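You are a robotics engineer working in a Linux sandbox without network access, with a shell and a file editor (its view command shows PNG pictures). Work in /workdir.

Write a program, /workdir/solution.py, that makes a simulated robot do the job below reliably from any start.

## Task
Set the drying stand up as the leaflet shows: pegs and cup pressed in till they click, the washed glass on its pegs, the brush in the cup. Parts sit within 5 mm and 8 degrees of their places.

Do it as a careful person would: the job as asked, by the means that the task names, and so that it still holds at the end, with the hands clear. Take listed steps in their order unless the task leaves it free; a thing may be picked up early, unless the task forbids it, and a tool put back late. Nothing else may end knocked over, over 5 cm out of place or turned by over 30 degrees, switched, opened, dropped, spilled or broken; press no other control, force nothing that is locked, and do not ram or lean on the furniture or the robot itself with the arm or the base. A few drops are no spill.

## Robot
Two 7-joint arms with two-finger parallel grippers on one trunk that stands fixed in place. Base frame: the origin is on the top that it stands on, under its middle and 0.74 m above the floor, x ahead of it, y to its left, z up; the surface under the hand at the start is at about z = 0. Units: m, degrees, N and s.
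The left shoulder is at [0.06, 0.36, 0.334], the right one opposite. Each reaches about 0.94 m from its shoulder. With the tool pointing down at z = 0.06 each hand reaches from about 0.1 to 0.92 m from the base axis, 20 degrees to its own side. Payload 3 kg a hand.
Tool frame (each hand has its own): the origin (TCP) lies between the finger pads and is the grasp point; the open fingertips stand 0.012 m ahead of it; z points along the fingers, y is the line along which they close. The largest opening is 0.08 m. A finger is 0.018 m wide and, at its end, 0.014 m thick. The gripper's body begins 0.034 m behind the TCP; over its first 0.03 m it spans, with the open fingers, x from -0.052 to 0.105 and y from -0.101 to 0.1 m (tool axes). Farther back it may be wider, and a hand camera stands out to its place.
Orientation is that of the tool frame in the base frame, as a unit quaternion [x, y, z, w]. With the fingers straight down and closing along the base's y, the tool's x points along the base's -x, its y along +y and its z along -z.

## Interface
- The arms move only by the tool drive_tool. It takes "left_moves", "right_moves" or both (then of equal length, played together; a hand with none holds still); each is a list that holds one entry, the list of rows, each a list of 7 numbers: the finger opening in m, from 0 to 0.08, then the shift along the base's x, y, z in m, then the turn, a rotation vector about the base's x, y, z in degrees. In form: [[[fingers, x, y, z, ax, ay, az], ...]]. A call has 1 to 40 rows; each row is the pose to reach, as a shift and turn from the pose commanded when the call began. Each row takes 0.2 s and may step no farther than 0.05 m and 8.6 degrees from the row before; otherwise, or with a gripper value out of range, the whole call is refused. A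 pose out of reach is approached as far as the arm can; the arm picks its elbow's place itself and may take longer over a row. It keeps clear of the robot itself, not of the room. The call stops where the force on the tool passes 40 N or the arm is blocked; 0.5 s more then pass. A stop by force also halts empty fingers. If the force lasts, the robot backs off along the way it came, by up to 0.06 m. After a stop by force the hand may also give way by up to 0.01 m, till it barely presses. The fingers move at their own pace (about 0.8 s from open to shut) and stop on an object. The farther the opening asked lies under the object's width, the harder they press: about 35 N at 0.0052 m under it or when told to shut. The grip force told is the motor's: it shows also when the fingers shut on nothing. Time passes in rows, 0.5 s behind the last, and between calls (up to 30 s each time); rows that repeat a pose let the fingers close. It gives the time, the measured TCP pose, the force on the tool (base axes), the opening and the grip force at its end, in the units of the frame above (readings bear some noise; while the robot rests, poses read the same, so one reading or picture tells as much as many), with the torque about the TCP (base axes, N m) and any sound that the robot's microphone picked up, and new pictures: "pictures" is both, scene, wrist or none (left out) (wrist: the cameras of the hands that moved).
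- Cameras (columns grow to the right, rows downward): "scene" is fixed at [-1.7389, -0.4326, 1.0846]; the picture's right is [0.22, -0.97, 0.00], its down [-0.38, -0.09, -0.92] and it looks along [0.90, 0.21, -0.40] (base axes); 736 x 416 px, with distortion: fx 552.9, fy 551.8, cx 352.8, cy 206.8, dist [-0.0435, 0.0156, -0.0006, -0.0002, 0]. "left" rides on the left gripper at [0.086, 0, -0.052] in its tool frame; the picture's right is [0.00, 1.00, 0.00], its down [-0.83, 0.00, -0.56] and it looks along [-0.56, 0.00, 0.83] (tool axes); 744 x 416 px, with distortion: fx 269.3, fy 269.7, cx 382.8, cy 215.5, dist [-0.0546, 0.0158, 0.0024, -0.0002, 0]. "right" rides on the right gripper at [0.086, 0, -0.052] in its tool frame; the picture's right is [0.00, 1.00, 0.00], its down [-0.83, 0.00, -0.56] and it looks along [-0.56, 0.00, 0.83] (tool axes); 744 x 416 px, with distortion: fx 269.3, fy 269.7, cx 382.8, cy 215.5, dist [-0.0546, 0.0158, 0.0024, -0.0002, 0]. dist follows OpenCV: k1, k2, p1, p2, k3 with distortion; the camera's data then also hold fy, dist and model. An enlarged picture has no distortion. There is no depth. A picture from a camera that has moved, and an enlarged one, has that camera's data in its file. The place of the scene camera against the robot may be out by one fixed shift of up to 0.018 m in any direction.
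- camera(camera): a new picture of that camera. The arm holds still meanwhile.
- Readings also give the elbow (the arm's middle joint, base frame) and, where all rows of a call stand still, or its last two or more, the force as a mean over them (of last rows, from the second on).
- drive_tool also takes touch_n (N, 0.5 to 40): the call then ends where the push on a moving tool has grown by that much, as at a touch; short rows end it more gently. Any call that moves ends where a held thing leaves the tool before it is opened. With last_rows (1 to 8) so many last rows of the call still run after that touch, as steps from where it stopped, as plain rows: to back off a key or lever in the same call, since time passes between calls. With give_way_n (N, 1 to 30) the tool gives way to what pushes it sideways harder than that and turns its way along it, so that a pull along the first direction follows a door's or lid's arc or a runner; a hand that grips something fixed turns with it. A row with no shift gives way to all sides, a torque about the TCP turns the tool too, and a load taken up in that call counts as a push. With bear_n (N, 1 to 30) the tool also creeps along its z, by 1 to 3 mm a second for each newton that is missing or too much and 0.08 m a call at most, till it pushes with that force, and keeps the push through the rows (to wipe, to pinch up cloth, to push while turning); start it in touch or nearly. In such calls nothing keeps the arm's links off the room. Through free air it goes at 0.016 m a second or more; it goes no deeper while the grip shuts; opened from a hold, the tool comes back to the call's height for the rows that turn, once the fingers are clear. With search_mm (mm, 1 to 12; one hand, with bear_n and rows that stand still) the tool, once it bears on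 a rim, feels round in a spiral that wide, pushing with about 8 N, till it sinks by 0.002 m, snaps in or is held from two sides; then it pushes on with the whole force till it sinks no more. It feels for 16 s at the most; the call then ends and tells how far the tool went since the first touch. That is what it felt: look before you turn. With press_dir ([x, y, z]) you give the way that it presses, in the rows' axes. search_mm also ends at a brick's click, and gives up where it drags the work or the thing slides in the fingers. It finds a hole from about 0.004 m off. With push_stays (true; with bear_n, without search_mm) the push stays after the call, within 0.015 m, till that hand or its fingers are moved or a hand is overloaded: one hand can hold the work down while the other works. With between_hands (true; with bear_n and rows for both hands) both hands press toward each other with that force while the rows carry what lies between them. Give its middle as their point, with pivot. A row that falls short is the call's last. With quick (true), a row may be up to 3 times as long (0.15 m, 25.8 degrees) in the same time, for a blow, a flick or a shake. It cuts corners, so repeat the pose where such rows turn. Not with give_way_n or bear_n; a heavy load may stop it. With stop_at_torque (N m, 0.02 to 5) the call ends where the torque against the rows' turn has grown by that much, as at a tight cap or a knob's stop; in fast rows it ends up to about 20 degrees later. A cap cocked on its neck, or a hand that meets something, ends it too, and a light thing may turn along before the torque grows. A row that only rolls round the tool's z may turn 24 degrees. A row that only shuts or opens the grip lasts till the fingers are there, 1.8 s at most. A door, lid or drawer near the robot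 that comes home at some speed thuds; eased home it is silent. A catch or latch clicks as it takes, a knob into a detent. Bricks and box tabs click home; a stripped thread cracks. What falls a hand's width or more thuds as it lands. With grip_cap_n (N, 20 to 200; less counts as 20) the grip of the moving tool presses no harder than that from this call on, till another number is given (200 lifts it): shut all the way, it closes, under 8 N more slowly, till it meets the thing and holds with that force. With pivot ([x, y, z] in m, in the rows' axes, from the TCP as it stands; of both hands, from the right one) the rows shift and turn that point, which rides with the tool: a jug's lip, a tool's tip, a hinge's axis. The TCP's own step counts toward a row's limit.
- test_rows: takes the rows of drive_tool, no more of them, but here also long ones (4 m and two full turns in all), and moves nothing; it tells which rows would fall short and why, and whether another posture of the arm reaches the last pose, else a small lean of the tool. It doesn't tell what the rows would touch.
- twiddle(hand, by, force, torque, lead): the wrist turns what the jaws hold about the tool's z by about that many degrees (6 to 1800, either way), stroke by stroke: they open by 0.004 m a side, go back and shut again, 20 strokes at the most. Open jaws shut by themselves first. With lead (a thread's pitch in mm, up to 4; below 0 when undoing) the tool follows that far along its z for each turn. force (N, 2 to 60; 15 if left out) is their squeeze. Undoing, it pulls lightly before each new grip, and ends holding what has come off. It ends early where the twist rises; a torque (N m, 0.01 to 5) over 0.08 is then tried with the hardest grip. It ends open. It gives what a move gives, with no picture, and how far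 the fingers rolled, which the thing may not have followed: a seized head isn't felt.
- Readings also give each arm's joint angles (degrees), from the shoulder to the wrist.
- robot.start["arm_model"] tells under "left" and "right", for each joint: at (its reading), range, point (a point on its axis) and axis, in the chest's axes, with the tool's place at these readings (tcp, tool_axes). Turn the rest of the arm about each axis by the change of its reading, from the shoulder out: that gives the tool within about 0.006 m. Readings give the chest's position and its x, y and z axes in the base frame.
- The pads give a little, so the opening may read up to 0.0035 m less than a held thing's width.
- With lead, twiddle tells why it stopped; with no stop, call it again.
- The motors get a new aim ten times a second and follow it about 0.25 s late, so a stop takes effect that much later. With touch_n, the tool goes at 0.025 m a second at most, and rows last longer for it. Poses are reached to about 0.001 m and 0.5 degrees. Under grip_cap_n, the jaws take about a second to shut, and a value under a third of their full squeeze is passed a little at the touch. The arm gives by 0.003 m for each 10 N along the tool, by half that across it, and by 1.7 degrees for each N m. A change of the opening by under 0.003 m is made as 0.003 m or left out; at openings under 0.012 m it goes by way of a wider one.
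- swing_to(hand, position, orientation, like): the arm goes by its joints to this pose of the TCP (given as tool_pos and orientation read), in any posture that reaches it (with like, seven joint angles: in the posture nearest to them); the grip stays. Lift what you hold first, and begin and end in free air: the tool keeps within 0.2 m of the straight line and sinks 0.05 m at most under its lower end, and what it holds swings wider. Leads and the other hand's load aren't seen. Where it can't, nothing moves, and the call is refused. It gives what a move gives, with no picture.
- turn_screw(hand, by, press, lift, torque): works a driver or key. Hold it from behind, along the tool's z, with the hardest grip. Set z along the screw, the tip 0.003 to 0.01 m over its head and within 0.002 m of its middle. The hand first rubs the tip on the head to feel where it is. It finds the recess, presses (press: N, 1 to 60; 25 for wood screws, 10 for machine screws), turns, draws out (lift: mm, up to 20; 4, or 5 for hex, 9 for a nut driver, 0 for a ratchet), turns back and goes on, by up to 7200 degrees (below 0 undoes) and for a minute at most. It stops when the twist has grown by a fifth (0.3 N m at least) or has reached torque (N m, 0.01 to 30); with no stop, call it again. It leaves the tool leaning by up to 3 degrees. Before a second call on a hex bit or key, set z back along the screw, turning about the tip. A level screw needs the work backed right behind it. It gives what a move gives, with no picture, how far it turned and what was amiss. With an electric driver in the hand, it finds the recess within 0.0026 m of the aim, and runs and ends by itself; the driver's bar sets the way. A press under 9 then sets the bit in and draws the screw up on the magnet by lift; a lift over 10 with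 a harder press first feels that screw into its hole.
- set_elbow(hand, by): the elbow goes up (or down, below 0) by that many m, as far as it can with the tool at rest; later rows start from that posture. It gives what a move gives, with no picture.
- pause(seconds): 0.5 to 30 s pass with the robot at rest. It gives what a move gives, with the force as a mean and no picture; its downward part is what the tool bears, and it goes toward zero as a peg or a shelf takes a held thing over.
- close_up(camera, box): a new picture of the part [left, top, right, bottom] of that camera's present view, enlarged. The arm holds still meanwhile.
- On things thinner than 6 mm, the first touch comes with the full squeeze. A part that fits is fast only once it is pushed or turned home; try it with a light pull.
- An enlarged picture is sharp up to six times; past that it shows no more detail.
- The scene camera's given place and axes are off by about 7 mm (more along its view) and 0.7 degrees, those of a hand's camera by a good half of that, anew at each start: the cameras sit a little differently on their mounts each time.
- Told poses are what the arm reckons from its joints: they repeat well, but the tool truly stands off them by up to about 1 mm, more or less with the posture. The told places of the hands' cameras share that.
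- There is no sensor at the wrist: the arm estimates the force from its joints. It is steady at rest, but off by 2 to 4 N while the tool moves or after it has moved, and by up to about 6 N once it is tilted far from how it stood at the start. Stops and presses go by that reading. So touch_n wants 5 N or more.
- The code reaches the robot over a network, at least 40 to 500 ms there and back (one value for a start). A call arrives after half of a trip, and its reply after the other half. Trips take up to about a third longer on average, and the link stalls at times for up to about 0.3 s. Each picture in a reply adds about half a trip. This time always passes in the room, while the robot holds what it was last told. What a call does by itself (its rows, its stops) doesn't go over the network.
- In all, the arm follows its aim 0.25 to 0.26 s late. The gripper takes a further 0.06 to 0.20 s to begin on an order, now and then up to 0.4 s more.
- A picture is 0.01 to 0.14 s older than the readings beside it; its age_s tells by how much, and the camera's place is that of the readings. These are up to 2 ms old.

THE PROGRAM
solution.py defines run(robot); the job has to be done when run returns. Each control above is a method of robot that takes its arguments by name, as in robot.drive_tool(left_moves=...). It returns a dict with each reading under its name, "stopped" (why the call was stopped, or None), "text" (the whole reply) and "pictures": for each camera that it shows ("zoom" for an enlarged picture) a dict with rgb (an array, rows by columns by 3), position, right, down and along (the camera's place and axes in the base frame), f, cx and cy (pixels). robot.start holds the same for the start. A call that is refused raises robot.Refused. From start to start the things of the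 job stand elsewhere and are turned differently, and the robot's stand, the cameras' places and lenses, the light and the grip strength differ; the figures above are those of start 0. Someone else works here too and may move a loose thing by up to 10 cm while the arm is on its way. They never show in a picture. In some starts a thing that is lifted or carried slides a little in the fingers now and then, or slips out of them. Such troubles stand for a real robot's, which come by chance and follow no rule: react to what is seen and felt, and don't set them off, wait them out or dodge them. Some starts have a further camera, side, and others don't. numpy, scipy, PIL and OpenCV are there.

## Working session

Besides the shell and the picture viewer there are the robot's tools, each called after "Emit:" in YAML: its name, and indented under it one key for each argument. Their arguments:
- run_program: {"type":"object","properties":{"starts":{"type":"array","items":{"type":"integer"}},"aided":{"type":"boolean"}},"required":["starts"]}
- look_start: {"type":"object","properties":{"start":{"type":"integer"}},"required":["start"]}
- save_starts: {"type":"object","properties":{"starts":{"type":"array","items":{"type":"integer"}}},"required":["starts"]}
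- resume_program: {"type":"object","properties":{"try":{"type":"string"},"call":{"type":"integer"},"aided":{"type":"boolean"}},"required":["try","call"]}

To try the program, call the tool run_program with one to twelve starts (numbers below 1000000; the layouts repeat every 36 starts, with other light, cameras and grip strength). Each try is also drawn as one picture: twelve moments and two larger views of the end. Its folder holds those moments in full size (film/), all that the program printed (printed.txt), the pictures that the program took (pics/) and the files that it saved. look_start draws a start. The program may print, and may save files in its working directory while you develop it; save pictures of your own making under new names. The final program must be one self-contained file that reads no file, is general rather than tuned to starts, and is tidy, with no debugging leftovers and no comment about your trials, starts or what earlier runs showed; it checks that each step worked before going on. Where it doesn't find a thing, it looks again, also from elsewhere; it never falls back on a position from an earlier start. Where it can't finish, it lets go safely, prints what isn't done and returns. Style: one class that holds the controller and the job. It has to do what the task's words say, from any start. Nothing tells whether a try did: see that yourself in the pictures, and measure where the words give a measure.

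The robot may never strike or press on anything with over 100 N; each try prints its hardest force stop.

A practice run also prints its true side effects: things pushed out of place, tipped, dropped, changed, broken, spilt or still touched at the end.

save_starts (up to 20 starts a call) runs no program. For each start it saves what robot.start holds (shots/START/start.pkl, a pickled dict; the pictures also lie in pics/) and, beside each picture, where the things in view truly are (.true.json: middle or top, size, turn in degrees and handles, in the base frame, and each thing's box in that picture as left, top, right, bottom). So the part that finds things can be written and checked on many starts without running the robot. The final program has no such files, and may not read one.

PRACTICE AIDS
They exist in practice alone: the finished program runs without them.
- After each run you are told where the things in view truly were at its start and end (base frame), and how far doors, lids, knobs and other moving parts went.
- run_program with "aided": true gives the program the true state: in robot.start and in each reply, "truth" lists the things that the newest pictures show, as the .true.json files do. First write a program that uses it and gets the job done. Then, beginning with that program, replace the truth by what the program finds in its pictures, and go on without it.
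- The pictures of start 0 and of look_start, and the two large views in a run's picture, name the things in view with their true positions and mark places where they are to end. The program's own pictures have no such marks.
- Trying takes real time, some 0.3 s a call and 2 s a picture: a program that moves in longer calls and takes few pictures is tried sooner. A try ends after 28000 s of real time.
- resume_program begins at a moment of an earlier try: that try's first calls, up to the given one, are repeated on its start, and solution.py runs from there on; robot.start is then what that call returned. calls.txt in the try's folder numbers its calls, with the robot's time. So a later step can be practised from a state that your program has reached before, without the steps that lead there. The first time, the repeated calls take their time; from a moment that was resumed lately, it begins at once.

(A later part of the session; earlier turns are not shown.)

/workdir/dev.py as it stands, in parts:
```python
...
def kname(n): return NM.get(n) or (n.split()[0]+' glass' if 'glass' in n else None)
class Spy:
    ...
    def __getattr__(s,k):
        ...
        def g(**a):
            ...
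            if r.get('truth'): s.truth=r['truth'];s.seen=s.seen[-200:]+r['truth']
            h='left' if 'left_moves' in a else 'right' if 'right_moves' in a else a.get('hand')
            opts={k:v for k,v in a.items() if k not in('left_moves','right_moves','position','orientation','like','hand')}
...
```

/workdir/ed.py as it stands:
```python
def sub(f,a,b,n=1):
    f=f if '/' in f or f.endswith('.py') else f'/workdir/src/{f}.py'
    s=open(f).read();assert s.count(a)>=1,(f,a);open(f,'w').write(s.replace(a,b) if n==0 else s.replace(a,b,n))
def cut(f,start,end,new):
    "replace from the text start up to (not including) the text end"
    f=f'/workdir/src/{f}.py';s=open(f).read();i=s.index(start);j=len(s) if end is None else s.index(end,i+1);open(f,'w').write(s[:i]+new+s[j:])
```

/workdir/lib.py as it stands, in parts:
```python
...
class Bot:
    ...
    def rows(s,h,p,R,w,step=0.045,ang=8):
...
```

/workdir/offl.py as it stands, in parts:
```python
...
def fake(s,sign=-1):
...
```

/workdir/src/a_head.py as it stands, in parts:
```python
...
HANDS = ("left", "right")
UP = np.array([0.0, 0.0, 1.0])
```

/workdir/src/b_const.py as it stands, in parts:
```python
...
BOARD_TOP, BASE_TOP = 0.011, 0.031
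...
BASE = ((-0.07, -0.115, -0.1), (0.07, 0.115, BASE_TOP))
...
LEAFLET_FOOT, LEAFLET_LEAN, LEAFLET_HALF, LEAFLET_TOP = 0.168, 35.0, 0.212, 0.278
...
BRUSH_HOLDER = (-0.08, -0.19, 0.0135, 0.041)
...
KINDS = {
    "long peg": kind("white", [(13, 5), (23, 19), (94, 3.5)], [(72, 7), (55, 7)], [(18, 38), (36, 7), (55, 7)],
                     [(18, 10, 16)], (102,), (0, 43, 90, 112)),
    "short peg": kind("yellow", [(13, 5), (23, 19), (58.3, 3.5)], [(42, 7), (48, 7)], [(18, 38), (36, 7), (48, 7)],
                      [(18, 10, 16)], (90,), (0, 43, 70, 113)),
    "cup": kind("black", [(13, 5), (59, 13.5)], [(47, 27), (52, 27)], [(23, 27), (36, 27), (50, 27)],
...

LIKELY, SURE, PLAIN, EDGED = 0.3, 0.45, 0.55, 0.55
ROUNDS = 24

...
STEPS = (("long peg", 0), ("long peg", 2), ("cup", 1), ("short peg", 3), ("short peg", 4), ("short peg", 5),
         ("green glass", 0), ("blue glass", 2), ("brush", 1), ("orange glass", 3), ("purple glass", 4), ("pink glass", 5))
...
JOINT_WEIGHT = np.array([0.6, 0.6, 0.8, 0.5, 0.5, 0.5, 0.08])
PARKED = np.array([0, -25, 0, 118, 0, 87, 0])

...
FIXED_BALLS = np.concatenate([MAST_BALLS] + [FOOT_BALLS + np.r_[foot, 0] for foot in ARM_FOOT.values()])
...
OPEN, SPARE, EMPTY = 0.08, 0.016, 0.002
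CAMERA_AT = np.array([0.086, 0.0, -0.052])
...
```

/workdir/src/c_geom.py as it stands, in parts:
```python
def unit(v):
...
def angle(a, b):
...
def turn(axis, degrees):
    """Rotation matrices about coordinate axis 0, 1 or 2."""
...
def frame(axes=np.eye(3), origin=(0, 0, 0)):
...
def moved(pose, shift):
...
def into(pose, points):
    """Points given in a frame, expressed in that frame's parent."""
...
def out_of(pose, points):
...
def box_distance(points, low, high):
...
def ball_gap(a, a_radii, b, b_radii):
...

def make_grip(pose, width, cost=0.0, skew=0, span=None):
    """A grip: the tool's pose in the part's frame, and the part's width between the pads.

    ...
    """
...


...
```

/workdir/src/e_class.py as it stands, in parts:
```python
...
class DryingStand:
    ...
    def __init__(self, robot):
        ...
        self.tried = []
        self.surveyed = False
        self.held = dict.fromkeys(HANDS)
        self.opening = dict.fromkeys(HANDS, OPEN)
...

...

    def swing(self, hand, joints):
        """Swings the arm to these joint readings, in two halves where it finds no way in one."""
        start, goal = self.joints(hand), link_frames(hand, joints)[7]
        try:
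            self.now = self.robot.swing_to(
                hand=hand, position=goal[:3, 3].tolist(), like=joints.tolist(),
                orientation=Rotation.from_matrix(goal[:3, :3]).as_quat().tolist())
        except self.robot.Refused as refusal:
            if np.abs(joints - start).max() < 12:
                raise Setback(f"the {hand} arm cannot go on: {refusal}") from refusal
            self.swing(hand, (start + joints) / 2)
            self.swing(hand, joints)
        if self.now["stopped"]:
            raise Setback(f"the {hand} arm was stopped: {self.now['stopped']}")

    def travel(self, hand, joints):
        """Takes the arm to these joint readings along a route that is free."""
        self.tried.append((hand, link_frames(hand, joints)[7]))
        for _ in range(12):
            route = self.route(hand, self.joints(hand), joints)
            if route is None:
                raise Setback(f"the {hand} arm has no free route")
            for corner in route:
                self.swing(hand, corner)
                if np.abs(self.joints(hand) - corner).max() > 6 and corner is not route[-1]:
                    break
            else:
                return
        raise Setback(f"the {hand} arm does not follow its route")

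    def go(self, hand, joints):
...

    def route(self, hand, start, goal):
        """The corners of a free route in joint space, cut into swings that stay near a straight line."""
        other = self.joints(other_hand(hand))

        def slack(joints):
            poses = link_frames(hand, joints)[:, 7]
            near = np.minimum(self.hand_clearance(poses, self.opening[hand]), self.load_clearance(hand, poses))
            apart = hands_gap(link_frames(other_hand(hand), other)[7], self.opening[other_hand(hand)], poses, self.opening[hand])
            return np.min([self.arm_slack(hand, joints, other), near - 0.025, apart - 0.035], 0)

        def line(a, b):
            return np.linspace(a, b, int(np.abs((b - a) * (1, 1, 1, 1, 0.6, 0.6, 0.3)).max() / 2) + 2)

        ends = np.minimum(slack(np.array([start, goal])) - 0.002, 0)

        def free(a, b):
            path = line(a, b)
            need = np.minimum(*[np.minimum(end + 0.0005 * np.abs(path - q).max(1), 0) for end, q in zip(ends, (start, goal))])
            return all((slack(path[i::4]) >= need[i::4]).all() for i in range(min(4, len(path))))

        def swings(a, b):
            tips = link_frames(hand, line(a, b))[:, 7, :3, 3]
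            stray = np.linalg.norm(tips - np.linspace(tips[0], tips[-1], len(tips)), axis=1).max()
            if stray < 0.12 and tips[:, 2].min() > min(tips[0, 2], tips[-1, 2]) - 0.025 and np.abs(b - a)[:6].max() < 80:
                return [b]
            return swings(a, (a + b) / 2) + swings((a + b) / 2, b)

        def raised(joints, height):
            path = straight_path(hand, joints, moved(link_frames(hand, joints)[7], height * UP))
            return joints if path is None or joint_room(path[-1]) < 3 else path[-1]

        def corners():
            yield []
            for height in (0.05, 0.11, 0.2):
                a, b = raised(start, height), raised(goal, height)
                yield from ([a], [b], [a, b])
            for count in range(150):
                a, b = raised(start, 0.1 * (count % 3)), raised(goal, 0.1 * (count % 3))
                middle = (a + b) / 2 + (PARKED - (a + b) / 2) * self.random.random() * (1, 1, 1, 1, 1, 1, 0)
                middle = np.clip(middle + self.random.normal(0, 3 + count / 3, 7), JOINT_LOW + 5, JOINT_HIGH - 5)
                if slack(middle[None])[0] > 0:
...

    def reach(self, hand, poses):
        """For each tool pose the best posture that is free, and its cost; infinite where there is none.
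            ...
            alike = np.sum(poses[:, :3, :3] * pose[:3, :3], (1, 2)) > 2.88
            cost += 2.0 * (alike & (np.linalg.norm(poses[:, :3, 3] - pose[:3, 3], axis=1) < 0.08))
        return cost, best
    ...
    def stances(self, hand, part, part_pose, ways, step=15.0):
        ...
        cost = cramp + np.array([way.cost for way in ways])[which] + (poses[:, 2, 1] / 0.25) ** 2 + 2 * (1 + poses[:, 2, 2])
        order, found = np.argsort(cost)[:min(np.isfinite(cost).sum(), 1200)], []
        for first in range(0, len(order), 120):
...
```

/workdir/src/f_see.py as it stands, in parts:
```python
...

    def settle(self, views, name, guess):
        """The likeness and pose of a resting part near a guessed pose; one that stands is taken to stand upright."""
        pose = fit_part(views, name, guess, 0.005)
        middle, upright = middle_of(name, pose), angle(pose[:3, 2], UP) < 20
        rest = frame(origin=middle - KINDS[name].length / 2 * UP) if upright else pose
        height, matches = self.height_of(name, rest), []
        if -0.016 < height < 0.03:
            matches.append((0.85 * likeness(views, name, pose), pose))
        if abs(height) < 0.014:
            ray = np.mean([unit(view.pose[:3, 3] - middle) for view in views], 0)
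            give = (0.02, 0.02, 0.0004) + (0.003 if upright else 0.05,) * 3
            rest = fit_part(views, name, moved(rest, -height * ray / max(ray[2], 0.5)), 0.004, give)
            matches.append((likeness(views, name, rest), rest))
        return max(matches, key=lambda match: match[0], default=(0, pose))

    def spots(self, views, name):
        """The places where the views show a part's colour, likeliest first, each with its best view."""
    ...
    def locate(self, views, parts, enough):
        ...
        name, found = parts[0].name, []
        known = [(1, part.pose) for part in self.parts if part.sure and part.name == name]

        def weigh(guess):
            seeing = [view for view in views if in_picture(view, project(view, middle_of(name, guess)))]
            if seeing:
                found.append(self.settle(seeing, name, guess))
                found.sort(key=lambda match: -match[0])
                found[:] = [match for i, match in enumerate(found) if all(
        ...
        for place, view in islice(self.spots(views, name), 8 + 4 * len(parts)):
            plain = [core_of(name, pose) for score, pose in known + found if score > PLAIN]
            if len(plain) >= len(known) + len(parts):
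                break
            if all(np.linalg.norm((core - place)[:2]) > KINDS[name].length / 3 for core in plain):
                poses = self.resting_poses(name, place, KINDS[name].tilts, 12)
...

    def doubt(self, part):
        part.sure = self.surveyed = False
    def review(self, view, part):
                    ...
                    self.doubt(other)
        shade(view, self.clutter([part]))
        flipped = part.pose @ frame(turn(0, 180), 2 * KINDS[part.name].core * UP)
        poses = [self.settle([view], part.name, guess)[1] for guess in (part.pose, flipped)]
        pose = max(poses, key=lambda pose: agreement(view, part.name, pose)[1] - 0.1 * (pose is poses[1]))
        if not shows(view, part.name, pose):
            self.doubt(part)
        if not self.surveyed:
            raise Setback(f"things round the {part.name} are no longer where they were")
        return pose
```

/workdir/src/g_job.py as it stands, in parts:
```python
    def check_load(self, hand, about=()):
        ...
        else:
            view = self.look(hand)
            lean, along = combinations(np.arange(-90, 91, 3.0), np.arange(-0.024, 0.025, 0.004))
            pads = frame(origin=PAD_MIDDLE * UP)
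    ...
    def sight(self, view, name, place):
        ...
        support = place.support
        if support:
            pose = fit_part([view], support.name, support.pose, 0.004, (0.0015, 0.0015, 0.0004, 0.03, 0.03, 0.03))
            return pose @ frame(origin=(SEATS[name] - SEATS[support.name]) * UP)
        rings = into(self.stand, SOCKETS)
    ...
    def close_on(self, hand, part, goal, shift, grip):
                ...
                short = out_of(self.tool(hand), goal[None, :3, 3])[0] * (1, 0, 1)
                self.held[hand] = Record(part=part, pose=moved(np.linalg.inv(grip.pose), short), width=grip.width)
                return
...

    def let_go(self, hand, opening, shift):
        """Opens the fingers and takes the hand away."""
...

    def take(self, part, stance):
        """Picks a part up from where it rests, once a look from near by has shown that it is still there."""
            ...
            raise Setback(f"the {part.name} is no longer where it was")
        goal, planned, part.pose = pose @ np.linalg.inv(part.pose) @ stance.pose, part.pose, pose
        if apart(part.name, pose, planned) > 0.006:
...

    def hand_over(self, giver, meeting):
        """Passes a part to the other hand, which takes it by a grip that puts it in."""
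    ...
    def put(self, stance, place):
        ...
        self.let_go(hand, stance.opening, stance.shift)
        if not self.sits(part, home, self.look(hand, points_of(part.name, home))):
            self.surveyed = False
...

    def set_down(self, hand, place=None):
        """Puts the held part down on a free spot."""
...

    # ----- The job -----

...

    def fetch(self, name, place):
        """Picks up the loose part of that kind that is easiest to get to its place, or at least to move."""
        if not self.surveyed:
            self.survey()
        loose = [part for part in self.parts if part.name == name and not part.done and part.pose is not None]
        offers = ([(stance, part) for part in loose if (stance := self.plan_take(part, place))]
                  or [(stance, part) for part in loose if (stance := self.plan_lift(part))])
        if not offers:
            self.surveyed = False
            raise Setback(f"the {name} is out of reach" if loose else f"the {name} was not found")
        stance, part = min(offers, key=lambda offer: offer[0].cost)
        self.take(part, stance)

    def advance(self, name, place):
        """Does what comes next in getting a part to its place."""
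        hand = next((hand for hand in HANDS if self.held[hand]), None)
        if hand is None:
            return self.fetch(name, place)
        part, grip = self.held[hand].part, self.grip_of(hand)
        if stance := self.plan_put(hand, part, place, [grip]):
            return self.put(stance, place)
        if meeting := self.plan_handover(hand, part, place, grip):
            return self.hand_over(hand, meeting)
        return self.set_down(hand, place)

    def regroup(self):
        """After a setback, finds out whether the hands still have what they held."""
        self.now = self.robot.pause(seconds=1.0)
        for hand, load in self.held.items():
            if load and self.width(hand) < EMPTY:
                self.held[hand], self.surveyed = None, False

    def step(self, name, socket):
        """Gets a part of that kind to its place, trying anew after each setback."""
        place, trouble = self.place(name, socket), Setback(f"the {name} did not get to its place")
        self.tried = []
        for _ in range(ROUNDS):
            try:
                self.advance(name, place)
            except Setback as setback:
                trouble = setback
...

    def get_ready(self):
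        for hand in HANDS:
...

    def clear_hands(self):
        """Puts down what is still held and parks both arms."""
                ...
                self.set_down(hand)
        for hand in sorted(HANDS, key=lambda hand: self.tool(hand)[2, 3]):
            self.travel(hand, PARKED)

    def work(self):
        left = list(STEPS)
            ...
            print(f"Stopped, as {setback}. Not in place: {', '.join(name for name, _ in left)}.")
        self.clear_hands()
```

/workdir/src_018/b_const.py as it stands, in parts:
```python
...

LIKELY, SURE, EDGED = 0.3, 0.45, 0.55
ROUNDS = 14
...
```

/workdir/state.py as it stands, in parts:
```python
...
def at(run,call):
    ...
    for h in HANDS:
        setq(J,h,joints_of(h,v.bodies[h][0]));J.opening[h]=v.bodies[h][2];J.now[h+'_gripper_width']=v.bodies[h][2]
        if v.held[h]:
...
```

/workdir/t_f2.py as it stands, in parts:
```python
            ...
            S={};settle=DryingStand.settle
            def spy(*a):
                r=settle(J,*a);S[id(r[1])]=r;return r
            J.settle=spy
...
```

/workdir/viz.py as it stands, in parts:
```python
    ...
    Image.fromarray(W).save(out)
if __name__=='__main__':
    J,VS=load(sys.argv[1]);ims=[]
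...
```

```bash
cd /workdir && python - <<'E'
from ed import *
sub('b_const','LIKELY, SURE, PLAIN, EDGED = 0.3, 0.45, 0.55, 0.55','LIKELY, SURE, EDGED = 0.3, 0.45, 0.55')
sub('f_see','''            plain = [core_of(name, pose) for score, pose in known + found if score > PLAIN]
            if len(plain) >= len(known) + len(parts):
                break
            if all(np.linalg.norm((core - place)[:2]) > KINDS[name].length / 3 for core in plain):''','''            sure = [core_of(name, pose) for score, pose in known + found if score > SURE]
            if len(sure) >= len(known) + len(parts):
                break
            if all(np.linalg.norm((core - place)[:2]) > KINDS[name].length / 3 for core in sure):''')
E
cat > t_rev.py <<'E'
from sets import *
np.set_printoptions(precision=0,suppress=True)
for run in sys.argv[1:]:
    J,VS=load(run);out=[]
    for i,v in enumerate(VS):
        if v.caller!='take': continue
        dv(J,v);J.parts=[Record(name=n,pose=p,done=d,sure=p is not None) for n,p,d in v.parts];T=v.bodies[v.hand][1]
        part=min([p for p in J.parts if p.sure and not p.done],key=lambda p:np.linalg.norm((core_of(p.name,p.pose)-T[:3,3])[:2]))
        J.surveyed=True;n=part.name
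        def te(p):
            ts=[t for t in v.truth if kname(t['name'])==p[0]]
            if not ts: return 'none'
            t=min(ts,key=lambda t:np.linalg.norm(middle_of(*p)-t['centre']));e=(middle_of(*p)-t['centre'])*1000;a=abs(angle(p[1][:3,2],UP)-t['tilt'])
            return f'{e}{a:.0f}d' if np.linalg.norm(e)>2.2 or a>2.5 else ''
        try:
            pose=J.review(v,part);a=agreement(v,n,pose);out.append(f"{n[:3]}{a[1]*100:.0f}{'' if a[0]>0.8 else f'/s{a[0]*100:.0f}'}{te((n,pose))}"+(f' moved{apart(n,pose,part.pose)*1000:.0f}' if apart(n,pose,part.pose)>0.005 else ''))
        except Setback: out.append(f'**{v.call} {n[:3]} gone:{[p.name[:3]+te((p.name,p.pose)) for p in J.parts if p.pose is not None and not p.sure]}')
        v.tone=v.rgb=v.free=v.ground=v.cue=v.cover=None
    print(run[2:].replace('_start',':'),*out,flush=True)
E
export OPENBLAS_NUM_THREADS=1; time (python t_rev.py 018_start0 018_start2 018_start3 018_start4 017_start1 > o0.txt 2>&1 & python t_rev.py 018_start26 018_start30 017_start2 017_start4 > o1.txt 2>&1; wait); cat o0.txt o1.txt
```

```text
8:0 lon72 lon84 cup89/s73[ 1.  3. -4.]0d moved5 sho83 sho91 sho90 gre63 blu72 bru80/s78 **320 ora gone:['ora[-12. -43.  -0.]1d'] ora75[ 1. -2. -4.]2d pur63[ 2.  0. -0.]0d pin72[ 2.  1. -1.]0d
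8:2 lon86 lon77 cup87[-2.  1. -2.]1d sho83 sho82 sho87 gre83/s53[-3. -3. -3.]2d moved7 gre81 blu73 bru76 ora68 pur66[-1. -4. -5.]3d moved7 pin77
8:3 lon91 lon64 cup76 sho88 sho93/s79 moved80 sho94 moved81
8:4 lon80 lon77 cup87[-2.  1. -4.]3d moved5 sho90 sho85 sho92 gre70 moved9 blu89 bru78/s80 bru74/s80 ora80[ 2.  1. -6.]2d moved5 pur76 pin81[ 3. -0. -7.]1d moved7
7:1 lon93 lon87 cup84 sho87 sho77 sho95 gre75 blu74[ 2.  3. -5.]1d moved6 bru88/s79 ora76 pur80 pin84
8:26 lon95 lon74 cup86 **127 sho gone:['sho[ -3. -21.  15.]70d'] sho94 **220 sho gone:['sho[ -3. -22.  13.]65d'] sho97/s73[ -2. -17.  10.]66d moved6 sho94 sho92 gre74 blu81 bru81/s80 ora76 pur76 pin83 pin87 pin87 pin86 pin85 pin86 pin85 pin88 pin88 pin83
8:30 lon83 lon94 lon77 **137 cup gone:['sho[-101.  -39.   10.]1d'] **168 sho gone:['sho[-101.  -39.   10.]0d'] sho90 sho81 sho91 moved7 gre67 blu80 bru80 ora70 pur76 pin76
7:2 lon82 lon81 cup85[-2.  1. -2.]2d sho86 sho87 sho95[-1.  1. -3.]2d gre86/s53[-3. -4. -3.]2d moved7 blu70 bru77 ora71 moved6
7:4 lon85 lon76
real	0m11.516s
user	0m20.272s
sys	0m0.853s
```

```bash
cd /workdir && cat > t_rev2.py <<'E'
from sets import *
np.set_printoptions(precision=1,suppress=True)
for run,names in (('018_start4',('pin','ora','cup')),('018_start2',('pur','gre')),('017_start1',('blu',))):
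    J,VS=load(run)
    for i,v in enumerate(VS):
        if v.caller!='take': continue
        dv(J,v);J.parts=[Record(name=n,pose=p,done=d,sure=p is not None) for n,p,d in v.parts];T=v.bodies[v.hand][1]
        part=min([p for p in J.parts if p.sure and not p.done],key=lambda p:np.linalg.norm((core_of(p.name,p.pose)-T[:3,3])[:2]));n=part.name
        if n[:3] not in names: continue
        t=[t for t in v.truth if kname(t['name'])==n][0];shade(v,J.clutter([part]))
        def d(p): return f"{(middle_of(n,p)-t['centre'])*1000} t{angle(p[:3,2],UP):.0f} {agreement(v,n,p)*100} h{J.height_of(n,p)*1000:.1f}"
        pose=fit_part([v],n,part.pose,0.005);middle=middle_of(n,pose);upright=angle(pose[:3,2],UP)<20
        rest=frame(origin=middle-KINDS[n].length/2*UP) if upright else pose;h=J.height_of(n,rest);ray=unit(v.pose[:3,3]-middle)
        r0=moved(rest,-h*ray/ray[2]);r1=fit_part([v],n,r0,0.004,(0.02,0.02,0.0004)+(0.003 if upright else 0.05,)*3)
        print(n,'\n prior',d(part.pose),'\n free',d(pose),'\n r0',d(r0),'\n r1',d(r1))
E
OPENBLAS_NUM_THREADS=1 python t_rev2.py
```

```text
cup 
 prior [-0.2  0.1 -0. ] t90 [100.   60.6 100. ] h-0.7 
 free [-1.6  1.1 -3.5] t87 [100.   87.2 100. ] h-4.8 
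 r0 [ 1.3 -1.2  1.2] t87 [100.   39.4 100. ] h-0.0 
 r1 [ 0.7 -1.4  1.2] t88 [100.  49. 100.] h0.3
orange glass 
 prior [-0.1 -1.  -1.2] t1 [100.   47.9  93.3] h-1.4 
 free [ 1.6  0.7 -5.6] t2 [100.   80.1  91.3] h-6.0 
 r0 [-0.6 -0.4  0. ] t0 [100.   65.4  92.1] h0.0 
 r1 [-0.7 -0.  -0. ] t0 [100.   64.8  92.5] h-0.0
pink glass 
 prior [-0.2 -0.5 -0.6] t0 [100.   69.6  84.8] h-0.2 
 free [ 2.8 -0.5 -6.6] t1 [100.   80.7  83.7] h-6.3 
 r0 [ 0.  -0.4 -0.5] t0 [100.   58.7  83.6] h0.0 
 r1 [ 1.4 -0.4 -0.5] t0 [100.   58.   92.8] h-0.0
green glass 
 prior [-2.1  1.   0.1] t0 [48.7 24.2 80.2] h0.1 
 free [-3.1 -3.3 -2.8] t2 [53.4 82.8 66.9] h-3.2 
 r0 [-2.3 -1.8 -0. ] t0 [53.8 66.4 70.7] h0.0 
 r1 [-1.3  0.3 -0. ] t0 [48.7 74.9 66.7] h-0.0
green glass 
 prior [-1.4  0.5 -1.5] t0 [100.   73.3  62. ] h-1.5 
 free [-1.7  0.1 -1.7] t1 [100.   83.1  61.6] h-1.9 
 r0 [-0.8  0.6 -0. ] t0 [100.   80.6  62.2] h0.0 
 r1 [-0.7  0.6 -0. ] t0 [100.   80.8  62. ] h-0.0
purple glass 
 prior [-2.3 -0.2 -1.4] t92 [100.   27.7  57.7] h-1.7 
 free [-1.1 -4.2 -5.2] t87 [100.   65.7  63.2] h-6.6 
 r0 [-1.1  0.7  1.4] t87 [100.   38.1  64. ] h0.0 
 r1 [-1.6  2.1  1.4] t88 [100.   53.9  60.6] h0.1
blue glass 
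 prior [0.4 0.  0.6] t0 [100.   57.1  50.2] h0.6 
 free [ 2.3  2.7 -4.6] t1 [100.   74.1  49.1] h-4.7 
 r0 [ 1.   0.5 -0. ] t0 [100.   63.1  52.8] h0.0 
 r1 [ 1.4  0.9 -0. ] t0 [100.   62.5  54.4] h-0.0
```

```bash
cd /workdir && python - <<'E'
from ed import *
cut('f_see','    def settle(','    def spots(','''    def settle(self, views, name, pose):
        """A fitted pose brought to rest on the ground, and upright if it nearly is, unless the views speak against it."""
        middle, upright = middle_of(name, pose), angle(pose[:3, 2], UP) < 20
        rest = frame(origin=middle - KINDS[name].length / 2 * UP) if upright else pose
        ray = np.mean([unit(view.pose[:3, 3] - middle) for view in views], 0)
        rest = moved(rest, -self.height_of(name, rest) * ray / max(ray[2], 0.5))
        rest = fit_part(views, name, rest, 0.004, (0.02, 0.02, 0.0004) + (0.003 if upright else 0.05,) * 3)
        return rest if likeness(views, name, rest) > 0.65 * likeness(views, name, pose) else pose

''')
cut('f_see','        known = [(1,','    def doubt(','''        known = [Record(score=1, pose=part.pose) for part in self.parts if part.sure and part.name == name]

        def weigh(guess):
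            seeing = [view for view in views if in_picture(view, project(view, middle_of(name, guess)))]
            pose = fit_part(seeing, name, guess, 0.005)
            if seeing and -0.016 < self.height_of(name, pose) < 0.03:
                found.append(Record(score=likeness(seeing, name, pose), pose=pose, views=seeing))
                found.sort(key=lambda match: -match.score)
                found[:] = [match for i, match in enumerate(found) if all(
                    np.linalg.norm(core_of(name, match.pose) - core_of(name, other.pose)) > 0.02 for other in known + found[:i])]

        for part in parts:
            if part.pose is not None:
                weigh(part.pose)
        if name == "brush":
            weigh(self.stand @ frame(origin=(*BRUSH_HOLDER[:2], BOARD_TOP)))
        for place, view in islice(self.spots(views, name), 8 + 4 * len(parts)):
            sure = [core_of(name, match.pose) for match in known + found if match.score > SURE]
            if len(sure) >= len(known) + len(parts):
                break
            if all(np.linalg.norm((core - place)[:2]) > KINDS[name].length / 3 for core in sure):
                poses = self.resting_poses(name, place, KINDS[name].tilts, 12)
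                for pose in scan(view, name, poses, 0.012 + 0.45 * KINDS[name].length, 4):
                    weigh(fit_part([view], name, pose, 0.005, (0.02, 0.02, 0.005, 0.3, 0.3, 0.3)))
        for part, match in zip(parts, found):
            if match.score > LIKELY:
                part.pose, part.sure = self.settle(match.views, name, match.pose), match.score > enough

''')
cut('f_see','        shade(view, self.clutter([part]))\n        flipped',None,'''        shade(view, self.clutter([part]))
        name, flipped = part.name, part.pose @ frame(turn(0, 180), 2 * KINDS[part.name].core * UP)
        fits = [fit_part([view], name, guess, 0.005) for guess in (part.pose, flipped)]
        best = fits[int(agreement(view, name, fits[1])[1] > agreement(view, name, fits[0])[1] + 0.1)]
        tilt = 0.01 if angle(part.pose[:3, 2], UP) < 3 else 0.05
        pose = fit_part([view], name, part.pose, 0.004, (0.003, 0.003, 0.001, tilt, tilt, 0.1))
        if not shows(view, name, best):
            self.doubt(part)
        elif apart(name, best, pose) > 0.012:
            part.pose = best
            self.doubt(part)
        if not self.surveyed:
            raise Setback(f"things round the {name} are not where they seemed")
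        return pose
''')
sub('t_f2.py','''            def spy(*a):
                r=settle(J,*a);S[id(r[1])]=r;return r''','''            def spy(*a):
                r=settle(J,*a);S[id(r)]=likeness(*a),r;return r''')
E
export OPENBLAS_NUM_THREADS=1; (python t_rev.py 018_start0 018_start2 018_start3 018_start4 017_start1 > o0.txt 2>&1 ; python t_f2.py 018_start2 018_start3 >>o0.txt 2>&1) & (python t_rev.py 018_start26 018_start30 017_start2 017_start4 > o1.txt 2>&1;python t_f2.py 018_start4 018_start30 >>o1.txt 2>&1); wait; cat o0.txt o1.txt
```

```text
8:0 lon74 lon87 cup80/s70 sho94[ 0.  1. -2.]1d sho93 sho94 gre55[ 2. -0. -1.]1d blu74[ 1.  2. -2.]0d bru81/s79[ 2.  1. -1.]1d **320 ora gone:['ora[-12. -43.  -0.]1d'] ora72[ 2. -1. -2.]0d pur61[ 2.  1. -0.]1d pin72
8:2 lon88 lon78 cup86[-1.  1. -1.]1d sho93 sho86 sho88 gre74/s49 gre80[-2.  0. -1.]0d blu59[-0.  1.  3.]0d bru46[0. 1. 0.]3d ora64[-1. -1. -1.]3d pur58 pin73
8:3 lon90 lon66[-1.  1. -2.]1d cup78 sho91 **169 sho gone:['sho'] **215 sho gone:['sho']
8:4 lon81 lon77 cup80 sho87 sho90 sho95 gre60[ 2. -1. -7.]2d blu89 bru78/s80 bru72 ora69 pur77 pin79
7:1 lon93 lon88 cup87 sho93 sho78 sho96 gre76 blu62 bru84/s78 ora76 pur84 pin84
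8:2 5 11 11s lon67 lon65 sho66 sho64 sho64 cup66 bru67 gre61 blu67 ora69 pur64 pin55
8:2 30 12 13s lon50 lon48 sho58 sho57 sho52 cup50 bru39 gre51 blu46 ora75 pur51 pin57
8:2 249 4 4s bru65 gre71 blu58 ora78 pur65 pin70
8:2 259 12 10s bru41 gre57 blu46 ora62 pur49 pin56
8:3 5 11 12s lon58 lon58 sho83 sho78 sho76 cup74 bru66 gre73 blu77 ora72 pur70 pin71
8:3 179 4 5s sho82 shoMISSING bru78 gre70 blu81 ora92 pur67 pin83
8:3 189 12 8s sho73 sho71 bru57 gre61 blu61 ora59 pur64 pin72
8:26 lon96 lon76 cup90 **127 sho gone:['sho[ -3. -21.  15.]70d'] sho94 **220 sho gone:['sho[ -3. -22.  13.]65d'] sho67[ -2. -20.  13.]66d sho96 sho94 gre67[-0. -0. -2.]1d blu80 bru80 ora68[-1.  0. -1.]3d pur69 pin82 pin87 pin87 pin86 pin86 pin86 pin86 pin81 pin84 pin83
8:30 lon84 lon96 lon79[-2.  0. -3.]1d **137 cup gone:['sho[-101.  -39.   10.]1d'] **168 sho gone:['sho[-101.  -39.   10.]0d'] sho94 sho88 sho85[ 2. -2. -5.]3d gre69 blu86 bru80 ora77 pur71[ 1.  0. -2.]4d pin77
7:2 lon81 lon81 cup55[ 2.  0. -3.]1d sho93[-0. -0. -2.]0d sho88 sho91 gre73/s49 blu69 bru80/s79 ora50[-2. -1.  1.]6d
7:4 lon85 lon77
8:4 5 11 14s lon74 lon72 sho80 sho76 sho73 cup85 bru71 gre80 blu78 ora68 pur76 pin81
8:4 271 4 2s bru78 ora75 pur78 pin78
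8:4 281 12 5s bru77 ora78 pur75 pin79
8:30 5 11 13s lon78 lon73 sho81 sho81 sho80 cup90 bru74 gre71 blu75 ora80 pur72 pin76
8:30 69 4 5s lon90 sho89 sho82 sho78 cup93 bru74 gre69 blu51!!8mm11d ora88 pur61 pin76
8:30 79 12 12s lon74 sho83 sho80 sho76 cup83 bru73 gre76 blu59!!4mm6d ora71 pur63 pin73
8:30 173 4 5s sho88 sho79 sho77 bru73 gre40!!14mm28d blu48!!10mm14d ora88 pur78!!4mm26d pin75
8:30 183 12 9s sho83 sho80 sho79 bru71 gre72 blu46!!7mm11d ora69 pur61 pin69
```

```bash
cd /workdir && python - <<'E'
from ed import *
cut('f_see','    def settle(','    def spots(','''    def settle(self, views, name, guess):
        """The likeness and pose of a part near a guessed pose: on the ground, and upright if it nearly is, if the views allow."""
        pose = fit_part(views, name, guess, 0.005)
        score = likeness(views, name, pose) * (-0.016 < self.height_of(name, pose) < 0.03)
        if score > 0.8 * LIKELY:
            middle, upright = middle_of(name, pose), angle(pose[:3, 2], UP) < 20
            rest = frame(origin=middle - KINDS[name].length / 2 * UP) if upright else pose
            ray = np.mean([unit(view.pose[:3, 3] - middle) for view in views], 0)
            rest = moved(rest, -self.height_of(name, rest) * ray / max(ray[2], 0.5))
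            rest = fit_part(views, name, rest, 0.004, (0.02, 0.02, 0.0004) + (0.003 if upright else 0.05,) * 3)
            if (resting := likeness(views, name, rest)) > 0.65 * score:
                score, pose = max(score, resting), rest
        return Record(score=score, pose=pose)

''')
sub('f_see','''            pose = fit_part(seeing, name, guess, 0.005)
            if seeing and -0.016 < self.height_of(name, pose) < 0.03:
                found.append(Record(score=likeness(seeing, name, pose), pose=pose, views=seeing))
''','''            if seeing:
                found.append(self.settle(seeing, name, guess))
''')
sub('f_see','part.pose, part.sure = self.settle(match.views, name, match.pose), match.score > enough','part.pose, part.sure = match.pose, match.score > enough')
sub('t_f2.py','S[id(r)]=likeness(*a),r;return r','S[id(r.pose)]=r.score,r;return r')

# ---- motion
cut('e_class','    def swing(','    def go(','''    def swing(self, hand, joints):
        """Swings the arm to these joint readings; where it finds no way, in halves, and a short stretch by rows."""
        start, goal = self.joints(hand), link_frames(hand, joints)[7]
        try:
            self.now = self.robot.swing_to(
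                hand=hand, position=goal[:3, 3].tolist(), like=joints.tolist(),
                orientation=Rotation.from_matrix(goal[:3, :3]).as_quat().tolist())
        except self.robot.Refused:
            if np.abs((joints - start) * JOINT_SWEEP).max() < 16:
                return self.drive(hand, goal)
            self.swing(hand, (start + joints) / 2)
            if np.abs(self.joints(hand) - (start + joints) / 2).max() > 12:
                raise Setback(f"the {hand} arm does not follow its route") from None
            self.swing(hand, joints)
        if self.now["stopped"]:
            raise Setback(f"the {hand} arm was stopped: {self.now['stopped']}")

    def travel(self, hand, joints):
        """Takes the arm to these joint readings along a route that is free."""
        self.tried.append((hand, link_frames(hand, joints)[7]))
        for _ in range(6):
            for corner in self.route(hand, self.joints(hand), joints):
                self.swing(hand, corner)
                if np.abs(self.joints(hand) - corner).max() > 6:
                    break
            if self.distance_to(hand, self.tried[-1][1]) < 0.005 and np.abs(self.joints(hand) - joints).max() < 25:
                return
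        raise Setback(f"the {hand} arm does not follow its route")

''')
cut('e_class','    def route(','    def reach(','''    def route(self, hand, start, goal):
        """The corners of a free route in joint space, cut into swings that stay near a straight line.

        Trees of free stretches grow from both ends, first straight up and then at random, till they meet.
        """
        other = other_hand(hand)

        def slack(joints):
            poses = link_frames(hand, joints)[:, 7]
            near = np.minimum(self.hand_clearance(poses, self.opening[hand]), self.load_clearance(hand, poses))
            between = hands_gap(self.tool(other), self.opening[other], poses, self.opening[hand])
            return np.min([self.arm_slack(hand, joints, self.joints(other)), near - 0.025, between - 0.035], 0)

        ends = np.minimum(slack(np.array([start, goal])) - 0.002, 0)

        def free(a, b):
            path = joint_line(a, b)
            need = np.minimum(*[np.minimum(end + 0.0005 * np.abs(path - q).max(1), 0) for end, q in zip(ends, (start, goal))])
            return all((slack(path[i::4]) >= need[i::4]).all() for i in range(min(4, len(path))))

        def nearest(tree, joints):
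            return min(tree, key=lambda branch: np.linalg.norm((branch[-1] - joints) * JOINT_SWEEP))

        if free(start, goal):
            return swings(hand, start, goal)
        trees = [[start]], [[goal]]
        for count in range(500):
            ours, theirs = trees[count % 2], trees[1 - count % 2]
            if count < 8:
                branch = ours[-1]
                path = straight_path(hand, branch[-1], moved(link_frames(hand, branch[-1])[7], 0.05 * UP))
                tip = branch[-1] if path is None else path[-1]
            else:
                aim = self.random.dirichlet((1, 1, 1)) @ [start, goal, PARKED] + self.random.normal(0, 10 + count / 10, 7)
                branch = nearest(ours, aim)
                tip = branch[-1] + (aim - branch[-1]) * min(1, self.random.choice((12, 25, 50)) / np.abs(aim - branch[-1]).max())
            if joint_room(tip) > 3 and free(branch[-1], tip):
                ours.append(branch + [tip])
                if free(tip, (rest := nearest(theirs, tip))[-1]):
                    points, corners = (ours[-1] + rest[::-1])[::-1 if count % 2 else 1], []
                    while len(points) > 1:
                        far = next(i for i in range(len(points) - 1, 0, -1) if i == 1 or free(points[0], points[i]))
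                        corners, points = corners + swings(hand, points[0], points[far]), points[far:]
                    return corners
        raise Setback(f"the {hand} arm has no free route")

''')
sub('c_geom','''def make_grip(''','''def joint_line(a, b):
    return np.linspace(a, b, int(np.abs((b - a) * JOINT_SWEEP).max() / 2) + 2)


def swings(hand, a, b):
    """The corners that cut a stretch in joint space into swings along which the tool stays near a straight line."""
    tips = link_frames(hand, joint_line(a, b))[:, 7, :3, 3]
    stray = np.linalg.norm(tips - np.linspace(tips[0], tips[-1], len(tips)), axis=1).max()
    if stray < 0.12 and tips[:, 2].min() > min(tips[0, 2], tips[-1, 2]) - 0.025 and np.abs(b - a)[:6].max() < 80:
        return [b] if np.abs(b - a).max() > 0.3 else []
    return swings(hand, a, (a + b) / 2) + swings(hand, (a + b) / 2, b)


def make_grip(''')
sub('b_const','PARKED = ','JOINT_SWEEP = np.array([1, 1, 1, 1, 0.6, 0.6, 0.3])\nPARKED = ')
sub('e_class','cost += 2.0 * (alike','cost += 3.0 * (alike')
sub('e_class','''        order, found = np.argsort(cost)''','''        eyes = into(poses, CAMERA_AT[None]) + 0.06 * UP
        sight = eyes + np.linspace(0, 0.85, 14)[:, None] * (middle_of(part.name, part_pose) - eyes)
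        cost += 2 * (cKDTree(self.clutter([part])).query(sight, distance_upper_bound=0.012)[0].min(-1, initial=1) < 0.012)
        order, found = np.argsort(cost)''')

# ---- job
cut('g_job','        self.surveyed = False\n        self.drive(hand, moved(goal, shift))','    def let_go','''        if not self.held[other_hand(hand)]:
            self.doubt(part)
        self.drive(hand, moved(goal, shift))
        raise Setback(f"the {hand} hand did not get hold of the {part.name}")

''')
sub('g_job','pose=moved(np.linalg.inv(grip.pose), short), width=grip.width)','pose=moved(np.linalg.inv(grip.pose), short), width=grip.width, setbacks=0)')
cut('g_job','        view = self.look(hand)\n        pose = fit_part([view], part.name, part.pose, 0.004, (0.003','        goal, planned','''        pose = self.review(self.look(hand), part)
''')
sub('g_job','''        if support:
            pose = fit_part''','''        if support:
            shade(view, self.clutter([support]))
            pose = fit_part''')
cut('g_job','        if not self.sits(part','    # ----- The job','''        seen = self.sits(part, home, self.look(hand, points_of(part.name, home)))
        if not (seen or self.sits(part, home, self.view_from(hand, home[:3, 3], 0.22, (-60, -20, 20, 60), (30,), (90, 135, 225, 270)))):
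            self.doubt(part)
            raise Setback(f"the {part.name} does not sit in its place")
        part.done, self.filled[place.socket] = True, part

    def sits(self, part, home, view):
        """Whether a view shows the part at its home."""
        if view is None:
            return False
        shade(view, self.clutter([part]))
        part.pose = fit_part([view], part.name, home, 0.004, (0.002, 0.002, 0.0005, 0.04, 0.04, 0.04))
        return shows(view, part.name, part.pose) and apart(part.name, part.pose, home) < 0.005

    def set_down(self, hand, place=None):
        """Puts the held part down on a free spot."""
        stance, part = self.plan_rest(hand, place), self.held[hand].part
        if stance is None:
            raise Setback(f"there is no spot for the {part.name}")
        self.go(hand, stance.over)
        self.drive(hand, moved(stance.pose, 0.012 * unit(stance.shift)), touch_n=7)
        self.drive(hand, moved(self.tool(hand), -0.018 * UP), touch_n=5)
        self.let_go(hand, stance.opening, stance.shift)
        self.doubt(part)

''')
cut('g_job','    def fetch(','    def get_ready','''    def fetch(self, name, place):
        """Picks up the loose part of that kind that is easiest to get to its place, or else to move to a better spot."""
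        loose = [part for part in self.parts if part.name == name and not part.done]
        if not self.surveyed or not any(part.sure for part in loose):
            self.survey()
        loose = [part for part in loose if part.sure]
        offers = [(stance.cost, stance, part) for part in loose if (stance := self.plan_take(part, place))]
        if all(cost > DETOUR for cost, _, _ in offers):
            offers += [(stance.cost + DETOUR, stance, part) for part in loose if (stance := self.plan_lift(part))]
        if not offers:
            for part in loose:
                self.doubt(part)
            raise Setback(f"the {name} is out of reach" if loose else f"the {name} was not found")
        self.take(*min(offers, key=lambda offer: offer[0])[1:])

    def advance(self, name, place):
        """Does what comes next in getting a part to its place."""
        hand = next((hand for hand in HANDS if self.held[hand]), None)
        if hand is None:
            return self.fetch(name, place)
        load, grip = self.held[hand], self.grip_of(hand)
        if load.setbacks < 4:
            if stance := self.plan_put(hand, load.part, place, [grip]):
                return self.put(stance, place)
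            if meeting := self.plan_handover(hand, load.part, place, grip):
                return self.hand_over(hand, meeting)
        return self.set_down(hand, place)

    def regroup(self):
        """After a setback, finds out whether the hands still have what they held."""
        self.now = self.robot.pause(seconds=1.0)
        for hand, load in self.held.items():
            if load and self.width(hand) < EMPTY:
                pose, self.held[hand] = self.tool(hand) @ load.pose, None
                if not self.held[other_hand(hand)]:
                    load.part.pose = moved(pose, -self.height_of(load.part.name, pose) * UP)
                    self.doubt(load.part)
            elif load:
                load.setbacks += 1

    def step(self, name, socket):
        """Gets a part of that kind to its place, trying anew after each setback."""
        place, trouble = self.place(name, socket), Setback(f"the {name} did not get to its place")
        self.tried = []
        for _ in range(ROUNDS):
            try:
                self.advance(name, place)
            except Setback as setback:
                trouble = setback
                self.regroup()
            if self.filled.get(socket) is not place.support:
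                return
        raise trouble

''')
sub('g_job','def take(self, part, stance):','def take(self, stance, part):')
sub('b_const','ROUNDS = 24','ROUNDS, DETOUR = 24, 9.0')
cut('g_job','    def clear_hands(','    def work(','''    def clear_hand(self, hand):
        """Puts down what a hand still holds, if need be right where it is, and parks the arm."""
        for attempt in range(4):
            try:
                if self.held[hand] and attempt < 2:
                    self.set_down(hand)
                elif self.held[hand]:
                    self.drive(hand, moved(self.tool(hand), -self.tool(hand)[2, 3] * UP), touch_n=5)
                    self.let_go(hand, self.held[hand].width + SPARE, 0.08 * UP)
                return self.travel(hand, PARKED)
            except Setback:
                self.regroup()
        print(f"The {hand} arm could not be parked.")

''')
sub('g_job','        self.clear_hands()','''        for hand in sorted(HANDS, key=lambda hand: self.tool(hand)[2, 3]):
            self.clear_hand(hand)''')
E
cat > ksim.py <<'E'
"kinematic run of the job loop with true poses"
import offl
from offl import *
from state import setq
class Refused(Exception): pass
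class Fake:
    Refused=Refused
    def __init__(s): s.n=0;s.width=None
    def reply(s): s.n+=1;s.J.now=dict(s.J.now,stopped=None,text='heard: snap');return s.J.now
    def pause(s,**k): return s.reply()
    def swing_to(s,hand,like,**k): s.swings+=1;setq(s.J,hand,np.array(like));return s.reply()
    def drive_tool(s,**k):
        J=s.J;h='left' if 'left_moves' in k else 'right';r=np.array(k[h+'_moves'][0][-1]);T=J.tool(h)
        goal=frame(Rotation.from_rotvec(r[4:],degrees=True).as_matrix()@T[:3,:3],T[:3,3]+r[1:4])
        if 'bear_n' in k: goal=moved(goal,-0.016*UP)
        if k.get('touch_n')==5 and J.held[h]:
            hh=J.height_of(J.held[h].part.name,goal@J.held[h].pose)
            if hh<0: goal=moved(goal,-hh*UP)
        p=straight_path(h,J.joints(h),goal)
        if p is not None and joint_room(p).min()>0: setq(J,h,p[-1])
        J.now[h+'_gripper_width']=r[0] if r[0]>0 else s.width[h]
        return s.reply()
offl.fit_part=lambda views,name,pose,*a: pose
offl.shows=lambda *a: True
offl.shade=offl.blot=lambda *a: None
offl.ring_middle=lambda *a: None
def sim(s,sign=-1,seed=None,only=None):
    J=fake(s,sign);R=J.robot=Fake();R.J=J;R.width={};R.swings=0;J.now=dict(J.now);log=[]
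    for p in J.parts: p.sure=True
    if seed is not None: shuffle(J,np.random.default_rng(seed))
    J.surveyed=True
    for h in HANDS: setq(J,h,PARKED);J.opening[h]=0.014
    J.look=lambda *a: Record(free=None);J.review=lambda v,p:p.pose
    def survey():
        for p in J.parts:
            if not p.sure: p.sure=True;p.pose=moved(p.pose,-J.height_of(p.name,p.pose)*UP)
        J.surveyed=True
    J.survey=survey
    co=J.close_on
    def close_on(h,part,goal,shift,grip):
        R.width[h]=grip.width;co(h,part,goal,shift,grip)
    J.close_on=close_on
    for name in ('take','hand_over','set_down','advance'):
        def g(*a,f=getattr(J,name),name=name):
            if name=='take':
                st=a[0];log.append(f"{st.hand[0]}{'P' if abs(st.grip.pose[2,1])>0.9 else ''}{'' if hasattr(st,'final') else 'LIFT'}{st.cost:.0f}")
            elif name!='advance': log.append(name[0].upper())
            try: return f(*a)
            except Setback as e:
                if name=='advance': log.append(f'<{str(e)[4:]}>')
                raise
        setattr(J,name,g)
    out=[];t0=time.time()
    for n,k in STEPS:
        P=[p for p in J.parts if p.name==n and not p.done]
        if not P or only and n[:3] not in only:
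            p=P[0] if P else Record(name=n,sure=True);p.pose=J.place(n,k).pose;p.done=True;J.filled[k]=p
            if not P: J.parts.append(p)
            continue
        log.clear();t=time.time();sw=R.swings
        try: J.step(n,k)
        except Setback as e: out.append(f'{n[:3]} FAILED {[x.pose[:3,3].round(3).tolist() for x in P]} '+' '.join(log[:8]));break
        if any('<' in x or 'LIFT' in x or x=='S' for x in log) or time.time()-t>15 or int(''.join(c for c in log[0] if c.isdigit()))>8: out.append(f"{n[:3]} {' '.join(log)} ({time.time()-t:.0f}s {R.swings-sw}sw);")
    print(s,sign,seed,f'{time.time()-t0:.0f}s {R.swings}sw',*out,flush=True);return J
def shuffle(J,rng):
    for p in J.parts:
        if p.name=='brush': continue
        for _ in range(50):
            a,r=rng.uniform(0,2*np.pi),rng.uniform(0.03,0.1);q=moved(p.pose,(r*np.cos(a),r*np.sin(a),0))
            m=middle_of(p.name,q);q=frame(origin=m)@frame(turn(2,rng.uniform(0,360)))@frame(origin=-m)@q
            q=moved(q,-J.height_of(p.name,q)*UP);pts=into(q,skin(p.name));l=out_of(J.stand,pts)
            if cKDTree(J.clutter([p])).query(pts)[0].min()>0.008 and box_distance(l*(1,1,0),*BASE).min()>0.008 and l[:,0].max()<LEAFLET_FOOT-0.01 and ball_gap(pts,np.zeros(len(pts)),FIXED_BALLS[:,:3],FIXED_BALLS[:,3])>0.02 and pts[:,0].min()>0.09: p.pose=q;break
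if __name__=='__main__':
    for a in sys.argv[1:]:
        a,_,only=a.partition(':');s,_,seed=a.partition('/');sim(abs(int(s)),1 if a[0]=='-' else -1,int(seed) if seed else None,only or None)
E
export OPENBLAS_NUM_THREADS=1; (timeout 500 python ksim.py 0 3 9 14 19 > o0.txt 2>&1 & timeout 500 python ksim.py 26 30 20 23 29 > o1.txt 2>&1; wait); cat o0.txt o1.txt
```

```text
0 -1 None 77s 60sw cup lLIFT10 S <left arm has no free route> S l6 H (31s 18sw); bru FAILED [[0.225, -0.138, 0.011]] rLIFT4 S <e is no spot for the brush> S <e is no spot for the brush> S <e is no spot for the brush> S
3 -1 None 44s 80sw cup rP10 H (4s 12sw); sho rPLIFT3 S l3 H <right hand fell short: None> l0 (13s 22sw); blu r10 (5s 6sw); bru FAILED [[0.225, -0.238, 0.011]] rLIFT3 S <e is no spot for the brush> S <e is no spot for the brush> S <e is no spot for the brush> S
9 -1 None 29s 62sw sho rPLIFT3 S r3 H (6s 14sw); bru FAILED [[0.275, -0.188, 0.011]] rLIFT4 S <e is no spot for the brush> S <e is no spot for the brush> S <e is no spot for the brush> S
14 -1 None 27s 53sw sho lPLIFT4 S l3 H (5s 9sw); bru FAILED [[0.275, -0.188, 0.011]] rLIFT4 S <e is no spot for the brush> S <e is no spot for the brush> S <e is no spot for the brush> S
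19 -1 None 28s 57sw sho rPLIFT4 S l3 H (5s 15sw); bru FAILED [[0.225, -0.188, 0.011]] rLIFT3 S <e is no spot for the brush> S <e is no spot for the brush> S <e is no spot for the brush> S
26 -1 None 51s 60sw bru FAILED [[0.225, -0.138, 0.011]] rLIFT4 S <e is no spot for the brush> S <e is no spot for the brush> S <e is no spot for the brush> S
30 -1 None 33s 68sw blu lLIFT8 H (4s 11sw); bru FAILED [[0.275, -0.188, 0.011]] rLIFT4 S <e is no spot for the brush> S <e is no spot for the brush> S <e is no spot for the brush> S
20 -1 None 28s 61sw sho r9 H (2s 11sw); bru FAILED [[0.275, -0.288, 0.011]] rLIFT3 S <e is no spot for the brush> S <e is no spot for the brush> S <e is no spot for the brush> S
23 -1 None 37s 74sw sho lPLIFT3 S l3 H (9s 13sw); bru FAILED [[0.275, -0.088, 0.011]] rLIFT3 S <e is no spot for the brush> S <e is no spot for the brush> S <e is no spot for the brush> S
29 -1 None 27s 50sw lon l3 <left hand fell short: None> H (3s 8sw); bru FAILED [[0.275, -0.288, 0.011]] rLIFT3 S <e is no spot for the brush> S <e is no spot for the brush> S <e is no spot for the brush> S
```

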